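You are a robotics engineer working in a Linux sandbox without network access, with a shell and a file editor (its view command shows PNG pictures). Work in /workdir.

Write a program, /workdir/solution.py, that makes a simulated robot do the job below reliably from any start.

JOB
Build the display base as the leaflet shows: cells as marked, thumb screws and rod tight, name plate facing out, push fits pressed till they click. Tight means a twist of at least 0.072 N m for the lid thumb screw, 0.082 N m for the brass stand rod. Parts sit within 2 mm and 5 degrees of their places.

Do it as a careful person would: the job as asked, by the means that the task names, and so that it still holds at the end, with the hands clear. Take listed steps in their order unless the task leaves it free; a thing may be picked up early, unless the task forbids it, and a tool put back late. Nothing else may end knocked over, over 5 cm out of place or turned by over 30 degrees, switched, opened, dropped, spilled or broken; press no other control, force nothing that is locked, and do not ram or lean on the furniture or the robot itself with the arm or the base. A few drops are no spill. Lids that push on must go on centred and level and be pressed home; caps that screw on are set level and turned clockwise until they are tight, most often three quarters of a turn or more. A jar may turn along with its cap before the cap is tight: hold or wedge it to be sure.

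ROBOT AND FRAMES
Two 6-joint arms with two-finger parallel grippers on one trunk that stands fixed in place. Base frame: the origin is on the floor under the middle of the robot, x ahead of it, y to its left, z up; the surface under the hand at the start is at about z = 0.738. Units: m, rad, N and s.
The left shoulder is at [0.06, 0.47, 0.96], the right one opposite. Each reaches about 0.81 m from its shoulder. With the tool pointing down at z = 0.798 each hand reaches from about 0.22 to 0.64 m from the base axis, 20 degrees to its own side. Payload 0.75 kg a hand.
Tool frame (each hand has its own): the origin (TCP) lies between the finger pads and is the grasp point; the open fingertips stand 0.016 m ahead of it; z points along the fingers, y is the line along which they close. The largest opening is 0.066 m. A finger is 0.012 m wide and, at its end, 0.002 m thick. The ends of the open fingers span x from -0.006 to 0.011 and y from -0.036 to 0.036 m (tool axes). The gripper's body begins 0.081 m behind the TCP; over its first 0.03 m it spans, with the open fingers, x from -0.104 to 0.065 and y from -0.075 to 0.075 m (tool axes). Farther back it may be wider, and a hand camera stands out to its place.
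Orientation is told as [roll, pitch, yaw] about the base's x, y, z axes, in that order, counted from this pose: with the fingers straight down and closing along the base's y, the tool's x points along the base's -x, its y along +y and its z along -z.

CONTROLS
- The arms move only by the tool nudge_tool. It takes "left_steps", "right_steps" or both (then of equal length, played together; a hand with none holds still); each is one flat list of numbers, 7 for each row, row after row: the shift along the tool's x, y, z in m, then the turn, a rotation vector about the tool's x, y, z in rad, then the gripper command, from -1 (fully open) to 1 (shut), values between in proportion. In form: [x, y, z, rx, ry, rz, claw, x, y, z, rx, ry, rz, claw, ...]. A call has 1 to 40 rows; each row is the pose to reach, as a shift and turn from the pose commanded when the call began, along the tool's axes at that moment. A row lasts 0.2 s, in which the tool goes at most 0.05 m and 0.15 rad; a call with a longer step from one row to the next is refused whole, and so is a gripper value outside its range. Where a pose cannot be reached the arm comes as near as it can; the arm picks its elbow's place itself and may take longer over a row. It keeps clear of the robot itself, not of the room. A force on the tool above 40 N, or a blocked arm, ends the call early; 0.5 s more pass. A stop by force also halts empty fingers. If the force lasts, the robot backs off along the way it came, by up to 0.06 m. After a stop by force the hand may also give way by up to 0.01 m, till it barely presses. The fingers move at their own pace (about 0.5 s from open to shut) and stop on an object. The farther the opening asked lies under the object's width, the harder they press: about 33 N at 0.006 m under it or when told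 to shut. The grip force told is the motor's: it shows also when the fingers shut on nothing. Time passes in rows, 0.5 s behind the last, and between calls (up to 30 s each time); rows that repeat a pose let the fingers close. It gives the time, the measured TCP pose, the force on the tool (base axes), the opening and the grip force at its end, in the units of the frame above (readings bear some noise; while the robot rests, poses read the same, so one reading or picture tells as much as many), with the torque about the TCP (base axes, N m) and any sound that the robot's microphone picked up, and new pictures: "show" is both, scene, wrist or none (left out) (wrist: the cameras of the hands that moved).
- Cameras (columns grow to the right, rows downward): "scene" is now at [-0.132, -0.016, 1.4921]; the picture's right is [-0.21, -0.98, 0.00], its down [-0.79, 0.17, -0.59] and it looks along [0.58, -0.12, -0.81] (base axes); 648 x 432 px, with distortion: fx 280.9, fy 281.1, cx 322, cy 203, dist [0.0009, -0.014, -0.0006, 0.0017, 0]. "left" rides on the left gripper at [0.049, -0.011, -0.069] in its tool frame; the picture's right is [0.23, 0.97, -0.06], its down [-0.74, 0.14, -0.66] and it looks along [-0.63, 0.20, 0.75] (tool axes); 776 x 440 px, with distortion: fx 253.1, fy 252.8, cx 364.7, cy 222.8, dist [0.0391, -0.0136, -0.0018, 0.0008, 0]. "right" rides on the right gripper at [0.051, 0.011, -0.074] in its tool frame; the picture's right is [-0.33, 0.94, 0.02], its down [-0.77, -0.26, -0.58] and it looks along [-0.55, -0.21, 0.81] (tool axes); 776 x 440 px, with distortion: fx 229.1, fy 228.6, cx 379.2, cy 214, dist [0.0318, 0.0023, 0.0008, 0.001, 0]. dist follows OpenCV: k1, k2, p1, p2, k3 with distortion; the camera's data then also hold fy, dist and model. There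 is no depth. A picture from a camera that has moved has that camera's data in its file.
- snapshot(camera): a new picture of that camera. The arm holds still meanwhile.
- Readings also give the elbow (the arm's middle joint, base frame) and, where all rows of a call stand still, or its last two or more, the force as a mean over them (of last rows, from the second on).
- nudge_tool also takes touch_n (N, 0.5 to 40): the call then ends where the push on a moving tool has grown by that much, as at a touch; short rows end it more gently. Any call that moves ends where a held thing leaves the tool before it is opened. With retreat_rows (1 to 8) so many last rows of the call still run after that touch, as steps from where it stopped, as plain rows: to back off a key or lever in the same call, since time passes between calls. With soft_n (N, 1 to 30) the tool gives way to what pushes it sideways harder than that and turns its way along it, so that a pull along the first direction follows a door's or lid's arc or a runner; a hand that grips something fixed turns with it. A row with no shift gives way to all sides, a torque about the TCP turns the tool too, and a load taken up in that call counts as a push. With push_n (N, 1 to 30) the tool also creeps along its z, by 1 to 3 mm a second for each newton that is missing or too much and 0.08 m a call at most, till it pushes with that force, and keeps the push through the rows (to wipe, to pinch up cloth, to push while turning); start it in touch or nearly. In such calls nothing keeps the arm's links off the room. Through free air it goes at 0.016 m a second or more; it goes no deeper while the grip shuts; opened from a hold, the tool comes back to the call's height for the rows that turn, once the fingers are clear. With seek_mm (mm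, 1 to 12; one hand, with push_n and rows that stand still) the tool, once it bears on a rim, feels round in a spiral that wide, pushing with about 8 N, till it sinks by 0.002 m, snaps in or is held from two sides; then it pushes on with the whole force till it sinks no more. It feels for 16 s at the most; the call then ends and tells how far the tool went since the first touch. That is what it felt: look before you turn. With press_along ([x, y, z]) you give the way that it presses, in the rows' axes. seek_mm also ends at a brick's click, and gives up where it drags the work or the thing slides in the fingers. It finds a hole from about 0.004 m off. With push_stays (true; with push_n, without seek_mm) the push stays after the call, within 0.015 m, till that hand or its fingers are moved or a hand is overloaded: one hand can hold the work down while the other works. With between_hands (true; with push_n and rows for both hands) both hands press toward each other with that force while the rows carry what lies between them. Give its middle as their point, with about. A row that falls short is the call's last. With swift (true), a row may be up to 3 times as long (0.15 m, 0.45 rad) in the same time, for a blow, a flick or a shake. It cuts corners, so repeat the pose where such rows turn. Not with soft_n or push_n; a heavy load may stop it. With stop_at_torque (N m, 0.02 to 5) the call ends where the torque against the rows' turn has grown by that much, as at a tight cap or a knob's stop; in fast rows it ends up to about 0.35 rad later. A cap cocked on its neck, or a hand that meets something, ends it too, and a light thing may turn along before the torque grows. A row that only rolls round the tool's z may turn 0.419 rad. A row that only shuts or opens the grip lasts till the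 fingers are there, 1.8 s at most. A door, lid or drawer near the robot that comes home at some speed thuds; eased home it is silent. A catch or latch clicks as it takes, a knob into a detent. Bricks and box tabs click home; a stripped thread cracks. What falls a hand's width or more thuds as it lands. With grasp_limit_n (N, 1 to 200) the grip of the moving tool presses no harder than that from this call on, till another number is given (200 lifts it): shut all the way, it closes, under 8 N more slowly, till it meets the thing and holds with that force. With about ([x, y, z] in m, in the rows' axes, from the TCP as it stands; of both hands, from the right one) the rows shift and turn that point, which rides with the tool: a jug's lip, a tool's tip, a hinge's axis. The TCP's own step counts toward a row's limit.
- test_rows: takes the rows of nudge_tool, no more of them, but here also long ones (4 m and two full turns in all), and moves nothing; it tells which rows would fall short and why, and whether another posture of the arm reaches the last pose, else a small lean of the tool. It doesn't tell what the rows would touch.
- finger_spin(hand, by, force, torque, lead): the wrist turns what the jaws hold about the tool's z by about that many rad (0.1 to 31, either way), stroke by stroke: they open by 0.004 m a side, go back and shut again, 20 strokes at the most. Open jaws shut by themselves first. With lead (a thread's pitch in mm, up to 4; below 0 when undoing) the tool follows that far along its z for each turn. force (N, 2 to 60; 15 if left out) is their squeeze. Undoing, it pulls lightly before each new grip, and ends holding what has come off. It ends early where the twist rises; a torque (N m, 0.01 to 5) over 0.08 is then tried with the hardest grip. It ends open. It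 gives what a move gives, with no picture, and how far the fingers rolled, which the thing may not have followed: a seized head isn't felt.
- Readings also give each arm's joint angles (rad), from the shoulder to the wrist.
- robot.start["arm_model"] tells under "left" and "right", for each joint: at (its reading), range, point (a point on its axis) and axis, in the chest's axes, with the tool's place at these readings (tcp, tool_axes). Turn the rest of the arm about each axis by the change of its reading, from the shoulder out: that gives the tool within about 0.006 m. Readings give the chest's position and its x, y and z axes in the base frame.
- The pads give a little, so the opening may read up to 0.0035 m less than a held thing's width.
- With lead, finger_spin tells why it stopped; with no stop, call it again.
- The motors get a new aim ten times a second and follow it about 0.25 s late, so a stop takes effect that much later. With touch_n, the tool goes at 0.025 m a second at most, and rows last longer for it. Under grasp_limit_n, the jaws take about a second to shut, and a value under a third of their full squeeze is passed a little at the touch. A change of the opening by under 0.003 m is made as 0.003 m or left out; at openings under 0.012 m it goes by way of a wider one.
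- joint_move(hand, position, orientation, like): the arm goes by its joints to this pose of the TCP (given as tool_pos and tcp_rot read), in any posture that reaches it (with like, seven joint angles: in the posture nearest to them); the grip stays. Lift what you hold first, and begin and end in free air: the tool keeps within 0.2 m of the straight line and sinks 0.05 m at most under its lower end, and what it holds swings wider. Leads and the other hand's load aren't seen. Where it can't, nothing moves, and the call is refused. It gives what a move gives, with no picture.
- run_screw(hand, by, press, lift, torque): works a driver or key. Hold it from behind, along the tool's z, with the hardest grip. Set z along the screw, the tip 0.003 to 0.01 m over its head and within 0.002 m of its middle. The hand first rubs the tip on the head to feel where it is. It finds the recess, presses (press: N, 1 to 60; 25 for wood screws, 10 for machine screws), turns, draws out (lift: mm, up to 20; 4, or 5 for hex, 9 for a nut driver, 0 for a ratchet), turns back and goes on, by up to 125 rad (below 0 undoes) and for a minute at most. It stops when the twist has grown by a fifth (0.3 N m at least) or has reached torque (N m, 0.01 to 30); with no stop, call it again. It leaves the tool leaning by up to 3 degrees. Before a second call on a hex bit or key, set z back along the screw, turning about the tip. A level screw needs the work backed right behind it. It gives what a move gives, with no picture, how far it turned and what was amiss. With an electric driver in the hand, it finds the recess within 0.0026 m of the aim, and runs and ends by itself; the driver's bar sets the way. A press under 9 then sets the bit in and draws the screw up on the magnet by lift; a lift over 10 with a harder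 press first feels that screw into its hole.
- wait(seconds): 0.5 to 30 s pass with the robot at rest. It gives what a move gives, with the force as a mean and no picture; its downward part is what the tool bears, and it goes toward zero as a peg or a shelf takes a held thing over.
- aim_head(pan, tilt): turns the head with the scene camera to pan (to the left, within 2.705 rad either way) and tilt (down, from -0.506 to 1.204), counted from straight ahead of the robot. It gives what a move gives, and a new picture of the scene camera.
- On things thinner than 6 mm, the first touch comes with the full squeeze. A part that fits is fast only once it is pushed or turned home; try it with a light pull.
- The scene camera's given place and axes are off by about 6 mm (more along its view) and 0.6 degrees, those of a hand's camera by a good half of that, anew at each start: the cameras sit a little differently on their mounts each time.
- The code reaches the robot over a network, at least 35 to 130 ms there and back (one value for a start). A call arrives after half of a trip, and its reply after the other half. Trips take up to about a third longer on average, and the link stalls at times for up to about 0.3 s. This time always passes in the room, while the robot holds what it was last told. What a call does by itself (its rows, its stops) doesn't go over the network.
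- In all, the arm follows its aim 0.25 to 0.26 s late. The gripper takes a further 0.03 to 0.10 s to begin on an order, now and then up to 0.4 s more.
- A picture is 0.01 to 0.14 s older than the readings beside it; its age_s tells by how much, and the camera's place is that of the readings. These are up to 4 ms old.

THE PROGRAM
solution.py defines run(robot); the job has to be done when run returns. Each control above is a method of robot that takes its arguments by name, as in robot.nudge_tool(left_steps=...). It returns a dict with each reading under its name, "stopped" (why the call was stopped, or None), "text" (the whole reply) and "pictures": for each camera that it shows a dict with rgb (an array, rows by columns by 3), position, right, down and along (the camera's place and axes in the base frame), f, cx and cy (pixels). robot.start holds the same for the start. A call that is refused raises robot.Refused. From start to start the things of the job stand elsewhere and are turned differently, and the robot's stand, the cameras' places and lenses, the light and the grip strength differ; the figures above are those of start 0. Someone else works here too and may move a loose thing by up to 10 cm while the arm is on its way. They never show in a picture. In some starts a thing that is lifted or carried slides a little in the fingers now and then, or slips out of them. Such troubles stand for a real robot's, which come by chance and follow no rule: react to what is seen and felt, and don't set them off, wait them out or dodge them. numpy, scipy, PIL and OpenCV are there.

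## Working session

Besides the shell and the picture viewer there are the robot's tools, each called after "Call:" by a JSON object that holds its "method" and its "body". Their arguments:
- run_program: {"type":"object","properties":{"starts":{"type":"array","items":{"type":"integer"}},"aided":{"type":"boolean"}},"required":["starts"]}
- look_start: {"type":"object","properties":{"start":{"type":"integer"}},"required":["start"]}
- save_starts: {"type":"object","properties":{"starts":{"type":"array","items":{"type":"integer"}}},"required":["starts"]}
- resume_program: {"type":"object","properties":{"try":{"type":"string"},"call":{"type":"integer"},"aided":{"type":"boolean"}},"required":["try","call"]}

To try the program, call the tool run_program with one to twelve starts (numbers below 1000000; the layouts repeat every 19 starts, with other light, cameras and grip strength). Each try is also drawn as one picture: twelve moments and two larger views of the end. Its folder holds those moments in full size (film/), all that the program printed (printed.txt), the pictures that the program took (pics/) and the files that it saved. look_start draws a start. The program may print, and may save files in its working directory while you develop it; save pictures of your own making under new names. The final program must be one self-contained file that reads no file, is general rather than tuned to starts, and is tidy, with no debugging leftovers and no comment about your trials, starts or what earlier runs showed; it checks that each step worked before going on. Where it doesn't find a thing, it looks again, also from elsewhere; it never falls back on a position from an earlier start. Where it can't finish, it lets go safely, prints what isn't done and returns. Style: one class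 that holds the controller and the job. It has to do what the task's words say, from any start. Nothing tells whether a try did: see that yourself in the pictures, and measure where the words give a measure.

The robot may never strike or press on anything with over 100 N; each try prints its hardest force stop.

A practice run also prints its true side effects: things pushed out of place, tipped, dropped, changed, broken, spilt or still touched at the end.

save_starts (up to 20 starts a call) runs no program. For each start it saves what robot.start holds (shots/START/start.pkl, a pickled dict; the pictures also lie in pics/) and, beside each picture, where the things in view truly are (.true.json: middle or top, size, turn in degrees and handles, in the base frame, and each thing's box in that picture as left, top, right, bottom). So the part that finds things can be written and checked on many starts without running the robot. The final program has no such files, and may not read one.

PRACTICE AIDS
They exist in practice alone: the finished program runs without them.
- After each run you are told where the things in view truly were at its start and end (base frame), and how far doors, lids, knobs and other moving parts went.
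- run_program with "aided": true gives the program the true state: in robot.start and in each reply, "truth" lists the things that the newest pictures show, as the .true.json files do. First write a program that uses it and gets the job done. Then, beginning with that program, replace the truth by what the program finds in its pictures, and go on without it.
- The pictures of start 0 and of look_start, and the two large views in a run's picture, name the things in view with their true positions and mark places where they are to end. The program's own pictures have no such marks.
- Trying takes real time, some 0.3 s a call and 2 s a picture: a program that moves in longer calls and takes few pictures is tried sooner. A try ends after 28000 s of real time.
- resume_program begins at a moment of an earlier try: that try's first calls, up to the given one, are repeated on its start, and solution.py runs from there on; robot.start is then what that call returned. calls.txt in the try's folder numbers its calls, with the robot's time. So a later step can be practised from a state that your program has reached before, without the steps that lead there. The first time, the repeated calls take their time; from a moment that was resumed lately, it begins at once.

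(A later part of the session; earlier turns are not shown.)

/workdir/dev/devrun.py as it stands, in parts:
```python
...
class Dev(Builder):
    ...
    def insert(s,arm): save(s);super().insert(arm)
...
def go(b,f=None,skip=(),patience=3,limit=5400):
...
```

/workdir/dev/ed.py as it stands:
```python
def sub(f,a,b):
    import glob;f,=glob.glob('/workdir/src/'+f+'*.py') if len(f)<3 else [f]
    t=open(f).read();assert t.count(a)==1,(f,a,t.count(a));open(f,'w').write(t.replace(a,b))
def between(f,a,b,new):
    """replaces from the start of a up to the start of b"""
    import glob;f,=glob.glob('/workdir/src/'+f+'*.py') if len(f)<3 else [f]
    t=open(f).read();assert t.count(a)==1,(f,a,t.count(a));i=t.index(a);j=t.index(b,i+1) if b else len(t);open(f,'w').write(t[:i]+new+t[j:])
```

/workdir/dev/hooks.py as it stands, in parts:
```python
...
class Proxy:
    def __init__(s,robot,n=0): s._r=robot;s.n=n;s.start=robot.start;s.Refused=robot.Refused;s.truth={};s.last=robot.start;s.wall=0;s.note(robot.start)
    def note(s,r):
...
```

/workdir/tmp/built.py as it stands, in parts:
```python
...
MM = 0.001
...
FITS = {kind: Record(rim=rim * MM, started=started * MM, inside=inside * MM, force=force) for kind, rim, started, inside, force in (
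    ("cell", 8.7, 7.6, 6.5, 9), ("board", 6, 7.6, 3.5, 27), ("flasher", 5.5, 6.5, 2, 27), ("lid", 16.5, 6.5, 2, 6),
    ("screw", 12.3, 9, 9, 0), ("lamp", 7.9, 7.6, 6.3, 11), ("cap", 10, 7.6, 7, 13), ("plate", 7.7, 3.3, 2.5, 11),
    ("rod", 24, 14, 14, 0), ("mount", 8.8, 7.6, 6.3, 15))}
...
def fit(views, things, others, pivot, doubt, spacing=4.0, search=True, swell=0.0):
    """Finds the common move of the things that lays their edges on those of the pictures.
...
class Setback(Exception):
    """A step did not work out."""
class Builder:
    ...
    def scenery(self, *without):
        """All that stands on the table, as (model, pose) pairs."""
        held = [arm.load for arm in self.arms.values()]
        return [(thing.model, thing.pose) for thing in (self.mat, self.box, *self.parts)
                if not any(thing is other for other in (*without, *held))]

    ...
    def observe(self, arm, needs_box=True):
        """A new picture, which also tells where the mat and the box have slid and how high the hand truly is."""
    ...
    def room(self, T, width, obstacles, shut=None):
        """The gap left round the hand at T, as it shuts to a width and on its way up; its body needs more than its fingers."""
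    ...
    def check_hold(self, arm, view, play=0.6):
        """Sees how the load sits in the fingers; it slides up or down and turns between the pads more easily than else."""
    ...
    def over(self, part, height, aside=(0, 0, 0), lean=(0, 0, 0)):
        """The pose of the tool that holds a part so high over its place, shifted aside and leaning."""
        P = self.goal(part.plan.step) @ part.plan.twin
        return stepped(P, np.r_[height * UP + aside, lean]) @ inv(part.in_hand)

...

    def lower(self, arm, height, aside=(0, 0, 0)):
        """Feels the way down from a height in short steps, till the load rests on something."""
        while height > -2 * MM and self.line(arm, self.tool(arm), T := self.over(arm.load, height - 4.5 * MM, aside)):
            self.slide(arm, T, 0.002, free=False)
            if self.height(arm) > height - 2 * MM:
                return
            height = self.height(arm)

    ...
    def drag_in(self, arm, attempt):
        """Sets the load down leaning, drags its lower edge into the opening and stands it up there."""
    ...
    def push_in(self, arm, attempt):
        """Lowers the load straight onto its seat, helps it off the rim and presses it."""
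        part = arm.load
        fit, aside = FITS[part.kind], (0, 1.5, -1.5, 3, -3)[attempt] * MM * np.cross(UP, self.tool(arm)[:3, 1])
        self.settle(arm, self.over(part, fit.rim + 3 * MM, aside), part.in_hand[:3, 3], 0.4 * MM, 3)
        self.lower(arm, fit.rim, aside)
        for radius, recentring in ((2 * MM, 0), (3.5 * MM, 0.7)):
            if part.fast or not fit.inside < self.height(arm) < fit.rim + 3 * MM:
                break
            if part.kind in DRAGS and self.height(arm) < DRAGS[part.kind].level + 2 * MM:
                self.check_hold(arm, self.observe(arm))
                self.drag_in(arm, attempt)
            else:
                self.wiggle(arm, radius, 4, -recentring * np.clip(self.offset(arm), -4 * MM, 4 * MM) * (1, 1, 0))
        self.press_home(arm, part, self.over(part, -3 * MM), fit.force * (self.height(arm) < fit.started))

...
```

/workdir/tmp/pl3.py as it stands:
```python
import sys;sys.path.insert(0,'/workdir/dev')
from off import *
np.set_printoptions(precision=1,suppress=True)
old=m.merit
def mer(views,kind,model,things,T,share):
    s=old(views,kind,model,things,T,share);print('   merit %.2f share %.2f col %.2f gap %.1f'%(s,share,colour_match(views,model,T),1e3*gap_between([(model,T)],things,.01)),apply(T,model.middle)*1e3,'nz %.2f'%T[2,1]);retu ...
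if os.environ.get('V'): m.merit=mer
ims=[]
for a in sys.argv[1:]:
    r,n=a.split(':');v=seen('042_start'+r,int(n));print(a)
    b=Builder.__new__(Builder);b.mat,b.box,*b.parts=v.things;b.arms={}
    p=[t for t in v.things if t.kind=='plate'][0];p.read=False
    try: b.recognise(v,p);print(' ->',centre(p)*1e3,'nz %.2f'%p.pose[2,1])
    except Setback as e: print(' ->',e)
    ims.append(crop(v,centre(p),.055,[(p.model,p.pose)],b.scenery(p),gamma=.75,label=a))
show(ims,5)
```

View /workdir/tmp/a.png

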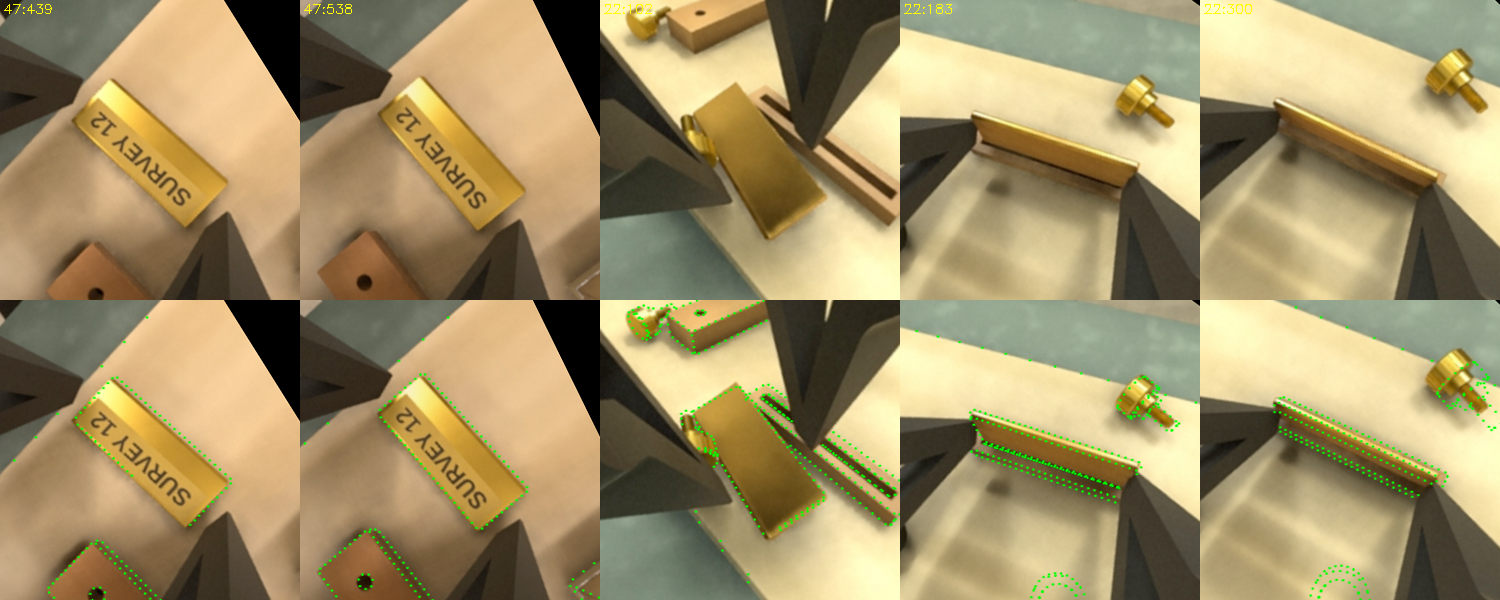

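```bash
cd /workdir && export OMP_NUM_THREADS=1 OPENBLAS_NUM_THREADS=1 && PYTHONPATH=dev python - <<'E'
from ed import *
sub('q','''            self.check_hold(arm, self.observe(arm))
            if self.room(self.over(part, fit.inside - 2 * MM), arm.width, self.scenery()) < -1.5 * MM:
                raise Setback(f"the {part.kind} sits badly in the fingers")
            enter(arm, attempt)
''','''            self.check_room(arm)
            enter(arm, attempt)
''')
sub('q','''                self.check_hold(arm, self.observe(arm))
                self.drag_in(arm, attempt)
''','''                self.check_room(arm)
                self.drag_in(arm, attempt)
''')
sub('q','''    def lower(self, arm, height, aside=(0, 0, 0)):''','''    def check_room(self, arm):
        """Sees how the load sits in the fingers, and that the hand has room to seat it so."""
        part = arm.load
        self.check_hold(arm, self.observe(arm))
        if self.room(self.over(part, FITS[part.kind].inside - 2 * MM), arm.width, self.scenery()) < -1.5 * MM:
            raise Setback(f"the {part.kind} sits badly in the fingers")

    def lower(self, arm, height, aside=(0, 0, 0)):''')
E
cp solution.py tmp/plate_harness.py; cat > solution.py <<'E'
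import sys; sys.path.insert(0,'/workdir/dev')
from devrun import *
def run(robot): go(Dev(Proxy(robot)),patience=8,limit=8000)
E
python tmp/pl3.py 21:273; df -h /workdir | tail -1
```

```text
21:273
 -> [ 37.4 -93.2   0.6] nz -1.00
/dev/vda        252G   13G   69G  16% /
```

Call:
{"method": "run_program", "body": {"starts": [101,102,103,104,105,106,107,108]}}

```text
start 101: the program ran to its end; ended at 162 s after 62 calls; force stops 0; side effects: lb cell2 is still touched; picture: runs/044_start101/film.png
truly, at the start (base frame, m): base lid middle [0.487, -0.394, 0.752], turned -75.0 degrees; name plate middle [0.334, -0.414, 0.755], turned 97.0 degrees; battery cell middle [0.437, 0.219, 0.742], turned -173.0 degrees; battery cell middle [0.447, 0.093, 0.75], turned 113.0 degrees; battery cell middle [0.303, 0.002, 0.75], turned -138.0 degrees; dimmer board middle [0.353, 0.184, 0.759], turned -46.0 degrees; flasher module middle [0.506, 0.1, 0.748], turned 118.0 degrees; lid thumb screw middle [0.358, -0.486, 0.751], turned -134.0 degrees; lid thumb screw middle [0.302, -0.437, 0.751], turned 168.0 degrees; dimmer cap middle [0.351, -0.349, 0.751], turned 59.0 degrees; uplight lamp middle [0.348, 0.082, 0.753], turned 71.0 degrees; uplight lamp middle [0.384, -0.38, 0.753], turned 150.0 degrees; brass stand rod middle [0.5, 0.132, 0.808], turned -90.0 degrees; hull mount middle [0.56, -0.134, 0.756], turned 22.0 degrees; display base box middle [0.456, -0.187, 0.759], turned -90.0 degrees; display base board middle [0.437, -0.188, 0.752], turned -90.0 degrees
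truly, at the end (base frame, m): base lid middle [0.487, -0.394, 0.752], turned -75.0 degrees; name plate middle [0.334, -0.414, 0.755], turned 97.0 degrees; battery cell middle [0.437, 0.219, 0.742], turned -173.0 degrees; battery cell middle [0.447, 0.093, 0.75], turned 113.0 degrees; battery cell middle [0.43, -0.149, 0.763], turned -90.0 degrees; dimmer board middle [0.353, 0.184, 0.759], turned -46.0 degrees; flasher module middle [0.507, 0.1, 0.748], turned 118.0 degrees; dimmer cap middle [0.351, -0.349, 0.751], turned 59.0 degrees; uplight lamp middle [0.348, 0.082, 0.753], turned 71.0 degrees; uplight lamp middle [0.384, -0.38, 0.753], turned 150.0 degrees; brass stand rod middle [0.5, 0.132, 0.808], turned -90.0 degrees; hull mount middle [0.56, -0.134, 0.756], turned 22.0 degrees; display base box middle [0.456, -0.187, 0.759], turned -90.0 degrees; display base board middle [0.437, -0.188, 0.752], turned -90.0 degrees; display base leaflet middle [0.715, -0.145, 0.868], turned -89.0 degrees
calls 62 real 295 wall 129 cpu 73 failed ['CRASH', 'cell', 'CRASH'] undone ['cell', 'cell', 'cell', 'board', 'flasher', 'lid', 'screw', 'screw', 'lamp', 'lamp', 'cap', 'plate', 'rod', 'mount'] setbacks 0

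start 102: the program ran to its end; ended at 164 s after 60 calls; force stops 0; side effects: lb cell1 is still touched; picture: runs/044_start102/film.png
truly, at the start (base frame, m): base lid middle [0.537, -0.292, 0.749], turned -79.0 degrees; name plate middle [0.357, -0.325, 0.752], turned 89.0 degrees; battery cell middle [0.349, 0.171, 0.747], turned 68.0 degrees; battery cell middle [0.449, 0.16, 0.747], turned -153.0 degrees; battery cell middle [0.488, 0.272, 0.747], turned -175.0 degrees; dimmer board middle [0.408, 0.318, 0.756], turned 16.0 degrees; flasher module middle [0.42, 0.086, 0.745], turned -58.0 degrees; lid thumb screw middle [0.34, -0.236, 0.748], turned 113.0 degrees; lid thumb screw middle [0.419, -0.257, 0.748], turned 0.0 degrees; dimmer cap middle [0.586, 0.342, 0.739], turned -8.0 degrees; uplight lamp middle [0.393, -0.146, 0.75], turned -127.0 degrees; uplight lamp middle [0.462, -0.373, 0.75], turned -66.0 degrees; brass stand rod middle [0.534, 0.272, 0.808], turned 70.0 degrees; hull mount middle [0.586, 0.054, 0.754], turned 21.0 degrees; display base box middle [0.492, -0.067, 0.757], turned -89.0 degrees; display base board middle [0.472, -0.068, 0.749], turned -89.0 degrees
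truly, at the end (base frame, m): base lid middle [0.537, -0.292, 0.749], turned -79.0 degrees; name plate middle [0.357, -0.325, 0.752], turned 89.0 degrees; battery cell middle [0.347, 0.171, 0.747], turned 68.0 degrees; battery cell middle [0.463, -0.027, 0.761], turned -88.0 degrees; battery cell middle [0.489, 0.27, 0.747], turned -175.0 degrees; dimmer board middle [0.408, 0.318, 0.756], turned 16.0 degrees; flasher module middle [0.42, 0.086, 0.745], turned -58.0 degrees; lid thumb screw middle [0.342, -0.236, 0.748], turned 36.0 degrees; lid thumb screw middle [0.417, -0.254, 0.748], turned 86.0 degrees; uplight lamp middle [0.393, -0.146, 0.75], turned -127.0 degrees; uplight lamp middle [0.462, -0.373, 0.75], turned -66.0 degrees; brass stand rod middle [0.534, 0.272, 0.808], turned 70.0 degrees; hull mount middle [0.586, 0.054, 0.754], turned 21.0 degrees; display base box middle [0.492, -0.067, 0.757], turned -89.0 degrees; display base board middle [0.472, -0.068, 0.749], turned -89.0 degrees; display base leaflet middle [0.803, -0.062, 0.864], turned -89.0 degrees
calls 60 real 265 wall 124 cpu 51 failed ['CRASH', 'cell', 'CRASH'] undone ['cell', 'cell', 'cell', 'board', 'flasher', 'lid', 'screw', 'screw', 'lamp', 'lamp', 'cap', 'plate', 'rod', 'mount'] setbacks 0

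start 103: the program ran to its end; ended at 160 s after 55 calls; force stops 0; side effects: lb cell1 is still touched; picture: runs/044_start103/film.png
truly, at the start (base frame, m): base lid middle [0.482, -0.447, 0.761], turned -105.0 degrees; name plate middle [0.321, -0.398, 0.764], turned 102.0 degrees; battery cell middle [0.287, 0.091, 0.759], turned -126.0 degrees; battery cell middle [0.344, 0.042, 0.759], turned -141.0 degrees; battery cell middle [0.474, 0.072, 0.759], turned 76.0 degrees; dimmer board middle [0.38, 0.151, 0.772], turned -166.0 degrees; flasher module middle [0.55, 0.228, 0.749], turned -34.0 degrees; lid thumb screw middle [0.411, 0.0, 0.76], turned 0.0 degrees; lid thumb screw middle [0.353, -0.367, 0.76], turned -167.0 degrees; dimmer cap middle [0.478, 0.207, 0.754], turned -178.0 degrees; uplight lamp middle [0.37, -0.395, 0.763], turned 38.0 degrees; uplight lamp middle [0.368, -0.488, 0.763], turned 150.0 degrees; brass stand rod middle [0.482, 0.144, 0.817], turned -89.0 degrees; hull mount middle [0.589, -0.045, 0.757], turned -77.0 degrees; display base box middle [0.441, -0.178, 0.769], turned -89.0 degrees; display base board middle [0.423, -0.179, 0.761], turned -89.0 degrees
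truly, at the end (base frame, m): base lid middle [0.482, -0.447, 0.761], turned -105.0 degrees; name plate middle [0.321, -0.398, 0.764], turned 102.0 degrees; battery cell middle [0.287, 0.091, 0.759], turned -126.0 degrees; battery cell middle [0.414, -0.14, 0.771], turned -90.0 degrees; battery cell middle [0.474, 0.072, 0.759], turned 76.0 degrees; dimmer board middle [0.38, 0.151, 0.772], turned -166.0 degrees; flasher module middle [0.55, 0.228, 0.749], turned -34.0 degrees; lid thumb screw middle [0.41, 0.0, 0.76], turned -54.0 degrees; lid thumb screw middle [0.353, -0.367, 0.76], turned -167.0 degrees; dimmer cap middle [0.478, 0.207, 0.754], turned -178.0 degrees; uplight lamp middle [0.37, -0.395, 0.763], turned 38.0 degrees; uplight lamp middle [0.368, -0.488, 0.763], turned 150.0 degrees; brass stand rod middle [0.482, 0.144, 0.817], turned -89.0 degrees; hull mount middle [0.589, -0.045, 0.757], turned -77.0 degrees; display base box middle [0.441, -0.178, 0.769], turned -89.0 degrees; display base board middle [0.423, -0.179, 0.761], turned -89.0 degrees
calls 55 real 248 wall 126 cpu 41 failed ['CRASH', 'cell', 'CRASH'] undone ['cell', 'cell', 'cell', 'board', 'flasher', 'lid', 'screw', 'screw', 'lamp', 'lamp', 'cap', 'plate', 'rod', 'mount'] setbacks 0

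start 104: the program ran to its end; ended at 165 s after 64 calls; force stops 0; side effects: lb cell1 is still touched; picture: runs/044_start104/film.png
truly, at the start (base frame, m): base lid middle [0.447, -0.296, 0.751], turned -67.0 degrees; name plate middle [0.3, -0.259, 0.754], turned 91.0 degrees; battery cell middle [0.443, 0.238, 0.749], turned 176.0 degrees; battery cell middle [0.394, 0.339, 0.749], turned 23.0 degrees; battery cell middle [0.348, 0.125, 0.75], turned -104.0 degrees; dimmer board middle [0.359, 0.264, 0.764], turned -116.0 degrees; flasher module middle [0.258, 0.204, 0.748], turned 8.0 degrees; lid thumb screw middle [0.383, -0.362, 0.75], turned 125.0 degrees; lid thumb screw middle [0.261, -0.232, 0.75], turned 1.0 degrees; dimmer cap middle [0.548, 0.348, 0.742], turned 62.0 degrees; uplight lamp middle [0.442, -0.184, 0.753], turned -153.0 degrees; uplight lamp middle [0.403, -0.188, 0.753], turned -166.0 degrees; brass stand rod middle [0.444, 0.293, 0.807], turned -89.0 degrees; hull mount middle [0.518, 0.105, 0.756], turned -173.0 degrees; display base box middle [0.406, -0.028, 0.759], turned -89.0 degrees; display base board middle [0.387, -0.029, 0.751], turned -89.0 degrees
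truly, at the end (base frame, m): base lid middle [0.447, -0.296, 0.751], turned -67.0 degrees; name plate middle [0.3, -0.259, 0.754], turned 91.0 degrees; battery cell middle [0.443, 0.238, 0.749], turned 176.0 degrees; battery cell middle [0.379, 0.01, 0.763], turned -88.0 degrees; battery cell middle [0.348, 0.125, 0.75], turned -104.0 degrees; dimmer board middle [0.359, 0.264, 0.764], turned -116.0 degrees; flasher module middle [0.258, 0.204, 0.748], turned 8.0 degrees; lid thumb screw middle [0.383, -0.362, 0.75], turned 125.0 degrees; lid thumb screw middle [0.261, -0.232, 0.75], turned 1.0 degrees; uplight lamp middle [0.442, -0.184, 0.753], turned -153.0 degrees; uplight lamp middle [0.403, -0.188, 0.753], turned -166.0 degrees; brass stand rod middle [0.444, 0.293, 0.807], turned -89.0 degrees; hull mount middle [0.518, 0.105, 0.756], turned -173.0 degrees; display base box middle [0.406, -0.028, 0.759], turned -89.0 degrees; display base board middle [0.387, -0.029, 0.751], turned -89.0 degrees; yellow duster middle [0.358, -0.609, 0.753], its own corners [[0.435, -0.543, 0.736], [0.454, -0.653, 0.736], [0.341, -0.568, 0.775], [0.3, -0.5, 0.736]], 23% lying open
calls 64 real 252 wall 124 cpu 48 failed ['CRASH', 'cell', 'CRASH'] undone ['cell', 'cell', 'cell', 'board', 'flasher', 'lid', 'screw', 'screw', 'lamp', 'lamp', 'cap', 'plate', 'rod', 'mount'] setbacks 0

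start 105: the program ran to its end; ended at 213 s after 83 calls; force stops 0; side effects: lb cell0 is still touched; picture: runs/044_start105/film.png
truly, at the start (base frame, m): base lid middle [0.48, -0.356, 0.758], turned -129.0 degrees; name plate middle [0.362, -0.378, 0.761], turned 93.0 degrees; battery cell middle [0.342, 0.21, 0.756], turned 47.0 degrees; battery cell middle [0.397, 0.226, 0.756], turned -91.0 degrees; battery cell middle [0.415, 0.069, 0.756], turned 87.0 degrees; dimmer board middle [0.501, 0.078, 0.764], turned 80.0 degrees; flasher module middle [0.51, 0.136, 0.754], turned 162.0 degrees; lid thumb screw middle [0.498, -0.471, 0.757], turned 90.0 degrees; lid thumb screw middle [0.336, -0.371, 0.757], turned 153.0 degrees; dimmer cap middle [0.458, 0.161, 0.756], turned -27.0 degrees; uplight lamp middle [0.342, -0.276, 0.759], turned 173.0 degrees; uplight lamp middle [0.388, -0.487, 0.759], turned 13.0 degrees; brass stand rod middle [0.505, 0.187, 0.814], turned -87.0 degrees; hull mount middle [0.618, -0.077, 0.754], turned 4.0 degrees; display base box middle [0.473, -0.137, 0.765], turned -87.0 degrees; display base board middle [0.454, -0.138, 0.758], turned -87.0 degrees
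truly, at the end (base frame, m): base lid middle [0.48, -0.356, 0.758], turned -129.0 degrees; name plate middle [0.362, -0.378, 0.761], turned 93.0 degrees; battery cell middle [0.445, -0.099, 0.77], turned -87.0 degrees; battery cell middle [0.397, 0.226, 0.756], turned -91.0 degrees; battery cell middle [0.415, 0.069, 0.756], turned 87.0 degrees; dimmer board middle [0.501, 0.078, 0.764], turned 80.0 degrees; flasher module middle [0.511, 0.136, 0.754], turned 162.0 degrees; lid thumb screw middle [0.497, -0.471, 0.757], turned 90.0 degrees; dimmer cap middle [0.458, 0.161, 0.756], turned -27.0 degrees; uplight lamp middle [0.342, -0.276, 0.759], turned 173.0 degrees; uplight lamp middle [0.388, -0.487, 0.759], turned 13.0 degrees; brass stand rod middle [0.505, 0.187, 0.814], turned -87.0 degrees; hull mount middle [0.618, -0.077, 0.754], turned 4.0 degrees; display base box middle [0.473, -0.137, 0.765], turned -87.0 degrees; display base board middle [0.455, -0.138, 0.758], turned -87.0 degrees; display base leaflet middle [0.748, -0.017, 0.874], turned -89.0 degrees
calls 83 real 298 wall 183 cpu 43 failed ['CRASH', 'cell', 'CRASH'] undone ['cell', 'cell', 'cell', 'board', 'flasher', 'lid', 'screw', 'screw', 'lamp', 'lamp', 'cap', 'plate', 'rod', 'mount'] setbacks 0

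start 106: the program ran to its end; ended at 184 s after 67 calls; force stops 0; side effects: lb cell1 is still touched; picture: runs/044_start106/film.png
truly, at the start (base frame, m): base lid middle [0.455, -0.342, 0.761], turned 86.0 degrees; name plate middle [0.306, -0.305, 0.764], turned 84.0 degrees; battery cell middle [0.439, 0.262, 0.759], turned -145.0 degrees; battery cell middle [0.364, 0.133, 0.759], turned -10.0 degrees; battery cell middle [0.459, 0.158, 0.759], turned 97.0 degrees; dimmer board middle [0.428, 0.057, 0.769], turned -119.0 degrees; flasher module middle [0.612, 0.27, 0.749], turned -3.0 degrees; lid thumb screw middle [0.356, -0.316, 0.76], turned -109.0 degrees; lid thumb screw middle [0.288, -0.252, 0.76], turned 57.0 degrees; dimmer cap middle [0.297, -0.369, 0.759], turned 102.0 degrees; uplight lamp middle [0.358, -0.387, 0.762], turned -151.0 degrees; uplight lamp middle [0.337, 0.262, 0.762], turned -145.0 degrees; brass stand rod middle [0.518, 0.225, 0.817], turned 27.0 degrees; hull mount middle [0.594, 0.012, 0.757], turned 18.0 degrees; display base box middle [0.44, -0.089, 0.768], turned -96.0 degrees; display base board middle [0.421, -0.087, 0.761], turned -96.0 degrees
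truly, at the end (base frame, m): base lid middle [0.455, -0.342, 0.761], turned 86.0 degrees; name plate middle [0.306, -0.305, 0.764], turned 84.0 degrees; battery cell middle [0.44, 0.261, 0.759], turned -145.0 degrees; battery cell middle [0.418, -0.048, 0.773], turned -95.0 degrees; battery cell middle [0.46, 0.158, 0.759], turned 97.0 degrees; dimmer board middle [0.428, 0.057, 0.769], turned -119.0 degrees; lid thumb screw middle [0.359, -0.315, 0.76], turned -36.0 degrees; lid thumb screw middle [0.29, -0.254, 0.76], turned -9.0 degrees; dimmer cap middle [0.297, -0.369, 0.759], turned 102.0 degrees; uplight lamp middle [0.358, -0.387, 0.762], turned -151.0 degrees; uplight lamp middle [0.337, 0.262, 0.762], turned -145.0 degrees; brass stand rod middle [0.518, 0.226, 0.817], turned 27.0 degrees; hull mount middle [0.594, 0.012, 0.757], turned 18.0 degrees; display base box middle [0.44, -0.089, 0.768], turned -96.0 degrees; display base board middle [0.421, -0.087, 0.761], turned -96.0 degrees; yellow duster middle [0.321, -0.66, 0.763], its own corners [[0.405, -0.603, 0.745], [0.41, -0.715, 0.745], [0.309, -0.617, 0.784], [0.276, -0.544, 0.745]], 23% lying open
calls 67 real 273 wall 165 cpu 39 failed ['CRASH', 'cell', 'CRASH'] undone ['cell', 'cell', 'cell', 'board', 'flasher', 'lid', 'screw', 'screw', 'lamp', 'lamp', 'cap', 'plate', 'rod', 'mount'] setbacks 0

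start 107: the program ran to its end; ended at 179 s after 66 calls; force stops 0; side effects: lb cell2 is still touched; picture: runs/044_start107/film.png
truly, at the start (base frame, m): base lid middle [0.513, -0.306, 0.762], turned -82.0 degrees; name plate middle [0.357, -0.319, 0.765], turned 78.0 degrees; battery cell middle [0.538, 0.272, 0.76], turned -41.0 degrees; battery cell middle [0.419, 0.283, 0.76], turned 168.0 degrees; battery cell middle [0.476, 0.268, 0.76], turned 69.0 degrees; dimmer board middle [0.387, 0.156, 0.774], turned -27.0 degrees; flasher module middle [0.396, 0.057, 0.759], turned -80.0 degrees; lid thumb screw middle [0.311, -0.248, 0.761], turned 82.0 degrees; lid thumb screw middle [0.391, -0.414, 0.761], turned -67.0 degrees; dimmer cap middle [0.312, -0.328, 0.761], turned 117.0 degrees; uplight lamp middle [0.349, -0.264, 0.764], turned -82.0 degrees; uplight lamp middle [0.514, 0.213, 0.764], turned 12.0 degrees; brass stand rod middle [0.532, 0.237, 0.82], turned 17.0 degrees; hull mount middle [0.573, -0.19, 0.767], turned 97.0 degrees; display base box middle [0.468, -0.091, 0.77], turned -93.0 degrees; display base board middle [0.449, -0.09, 0.762], turned -93.0 degrees
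truly, at the end (base frame, m): base lid middle [0.513, -0.306, 0.762], turned -82.0 degrees; name plate middle [0.357, -0.319, 0.765], turned 78.0 degrees; battery cell middle [0.538, 0.272, 0.761], turned -41.0 degrees; battery cell middle [0.419, 0.283, 0.761], turned 168.0 degrees; battery cell middle [0.443, -0.049, 0.772], turned -92.0 degrees; dimmer board middle [0.387, 0.156, 0.774], turned -27.0 degrees; flasher module middle [0.396, 0.057, 0.759], turned -80.0 degrees; lid thumb screw middle [0.311, -0.248, 0.762], turned 82.0 degrees; lid thumb screw middle [0.392, -0.414, 0.761], turned -67.0 degrees; dimmer cap middle [0.312, -0.328, 0.761], turned 117.0 degrees; uplight lamp middle [0.349, -0.264, 0.764], turned -82.0 degrees; uplight lamp middle [0.514, 0.213, 0.764], turned 12.0 degrees; brass stand rod middle [0.532, 0.237, 0.82], turned 17.0 degrees; hull mount middle [0.573, -0.19, 0.767], turned 97.0 degrees; display base box middle [0.468, -0.09, 0.77], turned -93.0 degrees; display base board middle [0.449, -0.09, 0.762], turned -93.0 degrees
calls 66 real 234 wall 134 cpu 32 failed ['CRASH', 'cell', 'CRASH'] undone ['cell', 'cell', 'cell', 'board', 'flasher', 'lid', 'screw', 'screw', 'lamp', 'lamp', 'cap', 'plate', 'rod', 'mount'] setbacks 0

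start 108: the program ran to its end; ended at 170 s after 59 calls; force stops 0; side effects: lb cell1 is still touched; picture: runs/044_start108/film.png
truly, at the start (base frame, m): base lid middle [0.52, -0.252, 0.765], turned 83.0 degrees; name plate middle [0.349, -0.269, 0.768], turned 93.0 degrees; battery cell middle [0.311, 0.127, 0.763], turned -106.0 degrees; battery cell middle [0.486, 0.183, 0.763], turned 44.0 degrees; battery cell middle [0.297, 0.233, 0.763], turned 105.0 degrees; dimmer board middle [0.482, 0.366, 0.772], turned -117.0 degrees; flasher module middle [0.374, 0.306, 0.762], turned -157.0 degrees; lid thumb screw middle [0.366, -0.369, 0.764], turned 5.0 degrees; lid thumb screw middle [0.382, -0.224, 0.764], turned -20.0 degrees; dimmer cap middle [0.327, -0.143, 0.764], turned 140.0 degrees; uplight lamp middle [0.326, -0.317, 0.767], turned -111.0 degrees; uplight lamp middle [0.44, 0.11, 0.767], turned -120.0 degrees; brass stand rod middle [0.482, 0.309, 0.823], turned -87.0 degrees; hull mount middle [0.597, 0.03, 0.761], turned -54.0 degrees; display base box middle [0.452, -0.026, 0.773], turned -87.0 degrees; display base board middle [0.433, -0.027, 0.765], turned -87.0 degrees
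truly, at the end (base frame, m): base lid middle [0.52, -0.252, 0.765], turned 83.0 degrees; name plate middle [0.349, -0.269, 0.768], turned 93.0 degrees; battery cell middle [0.311, 0.127, 0.763], turned -106.0 degrees; battery cell middle [0.423, 0.013, 0.775], turned -86.0 degrees; battery cell middle [0.297, 0.233, 0.763], turned 105.0 degrees; flasher module middle [0.374, 0.306, 0.762], turned -157.0 degrees; lid thumb screw middle [0.366, -0.369, 0.764], turned 5.0 degrees; lid thumb screw middle [0.382, -0.224, 0.764], turned -20.0 degrees; dimmer cap middle [0.327, -0.143, 0.764], turned 140.0 degrees; uplight lamp middle [0.326, -0.317, 0.767], turned -111.0 degrees; uplight lamp middle [0.44, 0.11, 0.767], turned -120.0 degrees; hull mount middle [0.597, 0.03, 0.761], turned -54.0 degrees; display base box middle [0.452, -0.026, 0.773], turned -87.0 degrees; display base board middle [0.433, -0.027, 0.765], turned -87.0 degrees; yellow duster middle [0.42, -0.608, 0.767], its own corners [[0.495, -0.539, 0.749], [0.517, -0.649, 0.749], [0.402, -0.568, 0.788], [0.359, -0.501, 0.749]], 23% lying open; display base leaflet middle [0.777, -0.034, 0.881], turned -89.0 degrees
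calls 59 real 206 wall 120 cpu 30 failed ['CRASH', 'cell', 'CRASH'] undone ['cell', 'cell', 'cell', 'board', 'flasher', 'lid', 'screw', 'screw', 'lamp', 'lamp', 'cap', 'plate', 'rod', 'mount'] setbacks 0
```

```bash
cd /workdir && grep -m1 -A14 "File" runs/044_start101/log.txt | cut -c1-200; grep -n "def check_room\|def check_hold\|def lower" src/*.py; grep -n "def check_room" -A8 src/q_seat.py
```

```text
  File "/workdir/dev/devrun.py", line 49, in insert
    def insert(s,arm): save(s);super().insert(arm)
                               ~~~~~~~~~~~~~~^^^^^
  File "/workdir/runs/044_start101/built.py", line 1845, in insert
    if self.entered(arm):
       ~~~~~~~~~~~~^^^^^
  File "/workdir/dev/devrun.py", line 76, in entered
    r=super().entered(arm);p=arm.load;s.L('ENTERED',r,step_between(s.goal(p.plan.step)@p.plan.twin,s.tool(arm)@p.in_hand)*U,s.tr(p));return r
                                                                                                                            ~~~~^^^
  File "/workdir/dev/devrun.py", line 28, in tr
    T=[t for t in getattr(s.robot,'seen',[]) if 'centre' in t];box=[t for t in T if t['name']=='display base box'];T=[t for t in T if t['name']==NAME[part.kind]]
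                  ~~~~~~~^^^^^^^^^^^^^^^^^^^
TypeError: 'function' object is not iterable

[62] GIVE UP cell
src/p_handle.py:74:    def check_hold(self, arm, view, play=0.6):
src/q_seat.py:37:    def check_room(self, arm):
src/q_seat.py:44:    def lower(self, arm, height, aside=(0, 0, 0)):
37:    def check_room(self, arm):
38-        """Sees how the load sits in the fingers, and that the hand has room to seat it so."""
39-        part = arm.load
40-        self.check_hold(arm, self.observe(arm))
41-        if self.room(self.over(part, FITS[part.kind].inside - 2 * MM), arm.width, self.scenery()) < -1.5 * MM:
42-            raise Setback(f"the {part.kind} sits badly in the fingers")
43-
44-    def lower(self, arm, height, aside=(0, 0, 0)):
45-        """Feels the way down from a height in short steps, till the load rests on something."""
```

```bash
cd /workdir && PYTHONPATH=dev python - <<'E'
from ed import *
sub('/workdir/dev/hooks.py','s._r=robot;s.n=n;','s._r=robot;s.seen=[];s.n=n;')
E
rm -rf runs/044_*/pics
```

```text
(no output)
```

Call:
{"method": "run_program", "body": {"starts": [101,102,103,104,105,106,107,108], "aided": true}}

```text
start 101: the program ran to its end; ended at 1915 s after 898 calls; force stops 0; side effects: none; picture: runs/045_start101/film.png
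truly, at the start (base frame, m): base lid middle [0.487, -0.394, 0.752], turned -75.0 degrees; name plate middle [0.334, -0.414, 0.755], turned 97.0 degrees; battery cell middle [0.437, 0.219, 0.742], turned -173.0 degrees; battery cell middle [0.447, 0.093, 0.75], turned 113.0 degrees; battery cell middle [0.303, 0.002, 0.75], turned -138.0 degrees; dimmer board middle [0.353, 0.184, 0.759], turned -46.0 degrees; flasher module middle [0.506, 0.1, 0.748], turned 118.0 degrees; lid thumb screw middle [0.358, -0.486, 0.751], turned -134.0 degrees; lid thumb screw middle [0.302, -0.437, 0.751], turned 168.0 degrees; dimmer cap middle [0.351, -0.349, 0.751], turned 59.0 degrees; uplight lamp middle [0.348, 0.082, 0.753], turned 71.0 degrees; uplight lamp middle [0.384, -0.38, 0.753], turned 150.0 degrees; brass stand rod middle [0.5, 0.132, 0.808], turned -90.0 degrees; hull mount middle [0.56, -0.134, 0.756], turned 22.0 degrees; display base box middle [0.456, -0.187, 0.759], turned -90.0 degrees; display base board middle [0.437, -0.188, 0.752], turned -90.0 degrees
truly, at the end (base frame, m): base lid middle [0.451, -0.196, 0.779], turned -92.0 degrees; name plate middle [0.415, -0.16, 0.786], turned -92.0 degrees; battery cell middle [0.452, -0.157, 0.761], turned -92.0 degrees; battery cell middle [0.478, -0.158, 0.761], turned -93.0 degrees; dimmer board middle [0.449, -0.234, 0.772], turned -92.0 degrees; flasher module middle [0.465, -0.232, 0.765], turned 87.0 degrees; lid thumb screw middle [0.447, -0.272, 0.775], turned -158.0 degrees; lid thumb screw middle [0.454, -0.12, 0.775], turned -113.0 degrees; dimmer cap middle [0.434, -0.238, 0.784], turned 5.0 degrees; uplight lamp middle [0.478, -0.245, 0.785], turned -83.0 degrees; uplight lamp middle [0.482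, -0.149, 0.785], turned -173.0 degrees; brass stand rod middle [0.45, -0.196, 0.826], turned 28.0 degrees; hull mount middle [0.45, -0.196, 0.892], turned -176.0 degrees; yellow duster middle [0.397, -0.767, 0.754], its own corners [[0.475, -0.702, 0.736], [0.492, -0.813, 0.736], [0.381, -0.726, 0.775], [0.34, -0.657, 0.737]], 23% lying open
calls 898 real 2947 wall 2636 cpu 232 failed [] undone [] setbacks 2

start 102: the program ran to its end; ended at 2140 s after 973 calls; force stops 0; side effects: none; picture: runs/045_start102/film.png
truly, at the start (base frame, m): base lid middle [0.537, -0.292, 0.749], turned -79.0 degrees; name plate middle [0.357, -0.325, 0.752], turned 89.0 degrees; battery cell middle [0.349, 0.171, 0.747], turned 68.0 degrees; battery cell middle [0.449, 0.16, 0.747], turned -153.0 degrees; battery cell middle [0.488, 0.272, 0.747], turned -175.0 degrees; dimmer board middle [0.408, 0.318, 0.756], turned 16.0 degrees; flasher module middle [0.42, 0.086, 0.745], turned -58.0 degrees; lid thumb screw middle [0.34, -0.236, 0.748], turned 113.0 degrees; lid thumb screw middle [0.419, -0.257, 0.748], turned 0.0 degrees; dimmer cap middle [0.586, 0.342, 0.739], turned -8.0 degrees; uplight lamp middle [0.393, -0.146, 0.75], turned -127.0 degrees; uplight lamp middle [0.462, -0.373, 0.75], turned -66.0 degrees; brass stand rod middle [0.534, 0.272, 0.808], turned 70.0 degrees; hull mount middle [0.586, 0.054, 0.754], turned 21.0 degrees; display base box middle [0.492, -0.067, 0.757], turned -89.0 degrees; display base board middle [0.472, -0.068, 0.749], turned -89.0 degrees
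truly, at the end (base frame, m): base lid middle [0.492, -0.067, 0.778], turned -88.0 degrees; name plate middle [0.451, -0.032, 0.785], turned -88.0 degrees; lid thumb screw middle [0.494, -0.147, 0.774], turned 14.0 degrees; dimmer cap middle [0.478, -0.113, 0.783], turned 5.0 degrees; uplight lamp middle [0.521, -0.015, 0.784], turned -166.0 degrees; uplight lamp middle [0.524, -0.117, 0.784], turned -57.0 degrees; brass stand rod middle [0.492, -0.067, 0.827], turned -80.0 degrees; hull mount middle [0.492, -0.067, 0.898], turned -22.0 degrees; yellow duster middle [0.44, -0.648, 0.75], its own corners [[0.518, -0.582, 0.732], [0.536, -0.692, 0.732], [0.424, -0.607, 0.771], [0.382, -0.539, 0.733]], 23% lying open
calls 973 real 3098 wall 2797 cpu 221 failed [] undone [] setbacks 2

start 103: the program ran to its end; ended at 1505 s after 730 calls; force stops 1, the hardest at 40 N; side effects: none; picture: runs/045_start103/film.png
truly, at the start (base frame, m): base lid middle [0.482, -0.447, 0.761], turned -105.0 degrees; name plate middle [0.321, -0.398, 0.764], turned 102.0 degrees; battery cell middle [0.287, 0.091, 0.759], turned -126.0 degrees; battery cell middle [0.344, 0.042, 0.759], turned -141.0 degrees; battery cell middle [0.474, 0.072, 0.759], turned 76.0 degrees; dimmer board middle [0.38, 0.151, 0.772], turned -166.0 degrees; flasher module middle [0.55, 0.228, 0.749], turned -34.0 degrees; lid thumb screw middle [0.411, 0.0, 0.76], turned 0.0 degrees; lid thumb screw middle [0.353, -0.367, 0.76], turned -167.0 degrees; dimmer cap middle [0.478, 0.207, 0.754], turned -178.0 degrees; uplight lamp middle [0.37, -0.395, 0.763], turned 38.0 degrees; uplight lamp middle [0.368, -0.488, 0.763], turned 150.0 degrees; brass stand rod middle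 [0.482, 0.144, 0.817], turned -89.0 degrees; hull mount middle [0.589, -0.045, 0.757], turned -77.0 degrees; display base box middle [0.441, -0.178, 0.769], turned -89.0 degrees; display base board middle [0.423, -0.179, 0.761], turned -89.0 degrees
truly, at the end (base frame, m): base lid middle [0.427, -0.194, 0.788], turned -88.0 degrees; name plate middle [0.388, -0.161, 0.796], turned -88.0 degrees; lid thumb screw middle [0.43, -0.27, 0.785], turned 11.0 degrees; lid thumb screw middle [0.424, -0.117, 0.785], turned 109.0 degrees; dimmer cap middle [0.414, -0.237, 0.793], turned -15.0 degrees; uplight lamp middle [0.459, -0.241, 0.795], turned 72.0 degrees; uplight lamp middle [0.454, -0.144, 0.794], turned -153.0 degrees; brass stand rod middle [0.427, -0.194, 0.836], turned 154.0 degrees; hull mount middle [0.427, -0.194, 0.903], turned -73.0 degrees; yellow duster middle [0.39, -0.759, 0.763], its own corners [[0.467, -0.693, 0.745], [0.485, -0.803, 0.745], [0.373, -0.718, 0.785], [0.332, -0.649, 0.746]], 23% lying open
calls 730 real 2011 wall 1776 cpu 166 failed [] undone [] setbacks 2

start 104: the program ran to its end; ended at 1395 s after 692 calls; force stops 0; side effects: none; picture: runs/045_start104/film.png
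truly, at the start (base frame, m): base lid middle [0.447, -0.296, 0.751], turned -67.0 degrees; name plate middle [0.3, -0.259, 0.754], turned 91.0 degrees; battery cell middle [0.443, 0.238, 0.749], turned 176.0 degrees; battery cell middle [0.394, 0.339, 0.749], turned 23.0 degrees; battery cell middle [0.348, 0.125, 0.75], turned -104.0 degrees; dimmer board middle [0.359, 0.264, 0.764], turned -116.0 degrees; flasher module middle [0.258, 0.204, 0.748], turned 8.0 degrees; lid thumb screw middle [0.383, -0.362, 0.75], turned 125.0 degrees; lid thumb screw middle [0.261, -0.232, 0.75], turned 1.0 degrees; dimmer cap middle [0.548, 0.348, 0.742], turned 62.0 degrees; uplight lamp middle [0.442, -0.184, 0.753], turned -153.0 degrees; uplight lamp middle [0.403, -0.188, 0.753], turned -166.0 degrees; brass stand rod middle [0.444, 0.293, 0.807], turned -89.0 degrees; hull mount middle [0.518, 0.105, 0.756], turned -173.0 degrees; display base box middle [0.406, -0.028, 0.759], turned -89.0 degrees; display base board middle [0.387, -0.029, 0.751], turned -89.0 degrees
truly, at the end (base frame, m): base lid middle [0.4, -0.027, 0.778], turned -90.0 degrees; name plate middle [0.363, 0.007, 0.786], turned -90.0 degrees; lid thumb screw middle [0.4, 0.049, 0.775], turned 153.0 degrees; lid thumb screw middle [0.401, -0.103, 0.775], turned 148.0 degrees; dimmer cap middle [0.386, -0.07, 0.783], turned 7.0 degrees; uplight lamp middle [0.43, 0.021, 0.784], turned -142.0 degrees; uplight lamp middle [0.431, -0.075, 0.785], turned -167.0 degrees; brass stand rod middle [0.4, -0.027, 0.826], turned 128.0 degrees; hull mount middle [0.4, -0.027, 0.892], turned 157.0 degrees; yellow duster middle [0.358, -0.609, 0.753], its own corners [[0.435, -0.543, 0.736], [0.454, -0.653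, 0.736], [0.341, -0.568, 0.775], [0.3, -0.5, 0.736]], 23% lying open
calls 692 real 2098 wall 1873 cpu 144 failed [] undone [] setbacks 0

start 105: the program ran to its end; ended at 1765 s after 809 calls; force stops 0; side effects: none; picture: runs/045_start105/film.png
truly, at the start (base frame, m): base lid middle [0.48, -0.356, 0.758], turned -129.0 degrees; name plate middle [0.362, -0.378, 0.761], turned 93.0 degrees; battery cell middle [0.342, 0.21, 0.756], turned 47.0 degrees; battery cell middle [0.397, 0.226, 0.756], turned -91.0 degrees; battery cell middle [0.415, 0.069, 0.756], turned 87.0 degrees; dimmer board middle [0.501, 0.078, 0.764], turned 80.0 degrees; flasher module middle [0.51, 0.136, 0.754], turned 162.0 degrees; lid thumb screw middle [0.498, -0.471, 0.757], turned 90.0 degrees; lid thumb screw middle [0.336, -0.371, 0.757], turned 153.0 degrees; dimmer cap middle [0.458, 0.161, 0.756], turned -27.0 degrees; uplight lamp middle [0.342, -0.276, 0.759], turned 173.0 degrees; uplight lamp middle [0.388, -0.487, 0.759], turned 13.0 degrees; brass stand rod middle [0.505, 0.187, 0.814], turned -87.0 degrees; hull mount middle [0.618, -0.077, 0.754], turned 4.0 degrees; display base box middle [0.473, -0.137, 0.765], turned -87.0 degrees; display base board middle [0.454, -0.138, 0.758], turned -87.0 degrees
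truly, at the end (base frame, m): base lid middle [0.471, -0.142, 0.785], turned -89.0 degrees; name plate middle [0.433, -0.109, 0.792], turned -89.0 degrees; lid thumb screw middle [0.469, -0.066, 0.781], turned 110.0 degrees; lid thumb screw middle [0.473, -0.219, 0.781], turned 140.0 degrees; dimmer cap middle [0.457, -0.186, 0.79], turned -72.0 degrees; uplight lamp middle [0.499, -0.093, 0.791], turned -179.0 degrees; uplight lamp middle [0.502, -0.19, 0.792], turned 48.0 degrees; brass stand rod middle [0.471, -0.142, 0.833], turned -81.0 degrees; hull mount middle [0.471, -0.142, 0.899], turned 21.0 degrees; yellow duster middle [0.437, -0.719, 0.76], its own corners [[0.513, -0.651, 0.742], [0.534, -0.761, 0.742], [0.42, -0.678, 0.781], [0.377, -0.611, 0.742]], 23% lying open
calls 809 real 2486 wall 2189 cpu 224 failed [] undone [] setbacks 3

start 106: the program ran to its end; ended at 1967 s after 946 calls; force stops 0; side effects: none; picture: runs/045_start106/film.png
truly, at the start (base frame, m): base lid middle [0.455, -0.342, 0.761], turned 86.0 degrees; name plate middle [0.306, -0.305, 0.764], turned 84.0 degrees; battery cell middle [0.439, 0.262, 0.759], turned -145.0 degrees; battery cell middle [0.364, 0.133, 0.759], turned -10.0 degrees; battery cell middle [0.459, 0.158, 0.759], turned 97.0 degrees; dimmer board middle [0.428, 0.057, 0.769], turned -119.0 degrees; flasher module middle [0.612, 0.27, 0.749], turned -3.0 degrees; lid thumb screw middle [0.356, -0.316, 0.76], turned -109.0 degrees; lid thumb screw middle [0.288, -0.252, 0.76], turned 57.0 degrees; dimmer cap middle [0.297, -0.369, 0.759], turned 102.0 degrees; uplight lamp middle [0.358, -0.387, 0.762], turned -151.0 degrees; uplight lamp middle [0.337, 0.262, 0.762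], turned -145.0 degrees; brass stand rod middle [0.518, 0.225, 0.817], turned 27.0 degrees; hull mount middle [0.594, 0.012, 0.757], turned 18.0 degrees; display base box middle [0.44, -0.089, 0.768], turned -96.0 degrees; display base board middle [0.421, -0.087, 0.761], turned -96.0 degrees
truly, at the end (base frame, m): base lid middle [0.435, -0.094, 0.788], turned -97.0 degrees; name plate middle [0.403, -0.055, 0.795], turned -97.0 degrees; lid thumb screw middle [0.426, -0.169, 0.784], turned 142.0 degrees; lid thumb screw middle [0.449, -0.024, 0.789], turned -148.0 degrees; dimmer cap middle [0.416, -0.134, 0.793], turned 128.0 degrees; uplight lamp middle [0.471, -0.049, 0.795], turned -29.0 degrees; uplight lamp middle [0.459, -0.145, 0.794], turned 171.0 degrees; brass stand rod middle [0.436, -0.093, 0.835], turned 104.0 degrees; hull mount middle [0.436, -0.093, 0.902], turned 5.0 degrees; yellow duster middle [0.321, -0.66, 0.763], its own corners [[0.405, -0.603, 0.745], [0.41, -0.715, 0.745], [0.309, -0.617, 0.784], [0.276, -0.544, 0.745]], 23% lying open
calls 946 real 2594 wall 2337 cpu 198 failed ['screw'] undone [] setbacks 11

start 107: the program ran to its end; ended at 1562 s after 751 calls; force stops 0; side effects: none; picture: runs/045_start107/film.png
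truly, at the start (base frame, m): base lid middle [0.513, -0.306, 0.762], turned -82.0 degrees; name plate middle [0.357, -0.319, 0.765], turned 78.0 degrees; battery cell middle [0.538, 0.272, 0.76], turned -41.0 degrees; battery cell middle [0.419, 0.283, 0.76], turned 168.0 degrees; battery cell middle [0.476, 0.268, 0.76], turned 69.0 degrees; dimmer board middle [0.387, 0.156, 0.774], turned -27.0 degrees; flasher module middle [0.396, 0.057, 0.759], turned -80.0 degrees; lid thumb screw middle [0.311, -0.248, 0.761], turned 82.0 degrees; lid thumb screw middle [0.391, -0.414, 0.761], turned -67.0 degrees; dimmer cap middle [0.312, -0.328, 0.761], turned 117.0 degrees; uplight lamp middle [0.349, -0.264, 0.764], turned -82.0 degrees; uplight lamp middle [0.514, 0.213, 0.764], turned 12.0 degrees; brass stand rod middle [0.532, 0.237, 0.82], turned 17.0 degrees; hull mount middle [0.573, -0.19, 0.767], turned 97.0 degrees; display base box middle [0.468, -0.091, 0.77], turned -93.0 degrees; display base board middle [0.449, -0.09, 0.762], turned -93.0 degrees
truly, at the end (base frame, m): base lid middle [0.461, -0.095, 0.79], turned -90.0 degrees; name plate middle [0.423, -0.06, 0.798], turned -90.0 degrees; lid thumb screw middle [0.461, -0.017, 0.786], turned -132.0 degrees; lid thumb screw middle [0.462, -0.174, 0.786], turned 88.0 degrees; dimmer cap middle [0.447, -0.139, 0.795], turned 141.0 degrees; uplight lamp middle [0.492, -0.045, 0.797], turned -55.0 degrees; uplight lamp middle [0.492, -0.144, 0.796], turned -152.0 degrees; brass stand rod middle [0.462, -0.095, 0.839], turned -28.0 degrees; hull mount middle [0.462, -0.095, 0.908], turned -1.0 degrees; yellow duster middle [0.377, -0.666, 0.764], its own corners [[0.458, -0.606, 0.746], [0.469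, -0.717, 0.746], [0.363, -0.624, 0.785], [0.326, -0.553, 0.747]], 23% lying open
calls 751 real 2308 wall 2090 cpu 154 failed [] undone [] setbacks 1

start 108: the program ran to its end; ended at 1632 s after 744 calls; force stops 0; side effects: none; picture: runs/045_start108/film.png
truly, at the start (base frame, m): base lid middle [0.52, -0.252, 0.765], turned 83.0 degrees; name plate middle [0.349, -0.269, 0.768], turned 93.0 degrees; battery cell middle [0.311, 0.127, 0.763], turned -106.0 degrees; battery cell middle [0.486, 0.183, 0.763], turned 44.0 degrees; battery cell middle [0.297, 0.233, 0.763], turned 105.0 degrees; dimmer board middle [0.482, 0.366, 0.772], turned -117.0 degrees; flasher module middle [0.374, 0.306, 0.762], turned -157.0 degrees; lid thumb screw middle [0.366, -0.369, 0.764], turned 5.0 degrees; lid thumb screw middle [0.382, -0.224, 0.764], turned -20.0 degrees; dimmer cap middle [0.327, -0.143, 0.764], turned 140.0 degrees; uplight lamp middle [0.326, -0.317, 0.767], turned -111.0 degrees; uplight lamp middle [0.44, 0.11, 0.767], turned -120.0 degrees; brass stand rod middle [0.482, 0.309, 0.823], turned -87.0 degrees; hull mount middle [0.597, 0.03, 0.761], turned -54.0 degrees; display base box middle [0.452, -0.026, 0.773], turned -87.0 degrees; display base board middle [0.433, -0.027, 0.765], turned -87.0 degrees
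truly, at the end (base frame, m): base lid middle [0.445, -0.022, 0.793], turned -85.0 degrees; name plate middle [0.404, 0.011, 0.801], turned -85.0 degrees; lid thumb screw middle [0.451, -0.101, 0.789], turned -9.0 degrees; lid thumb screw middle [0.439, 0.057, 0.789], turned -67.0 degrees; dimmer cap middle [0.433, -0.067, 0.799], turned 149.0 degrees; uplight lamp middle [0.48, -0.069, 0.8], turned 120.0 degrees; uplight lamp middle [0.472, 0.031, 0.8], turned -122.0 degrees; brass stand rod middle [0.445, -0.022, 0.843], turned -172.0 degrees; hull mount middle [0.445, -0.022, 0.912], turned -14.0 degrees; yellow duster middle [0.42, -0.608, 0.767], its own corners [[0.495, -0.539, 0.749], [0.517, -0.649, 0.749], [0.402, -0.568, 0.788], [0.359, -0.501, 0.749]], 23% lying open
calls 744 real 2348 wall 2161 cpu 135 failed [] undone [] setbacks 0
```

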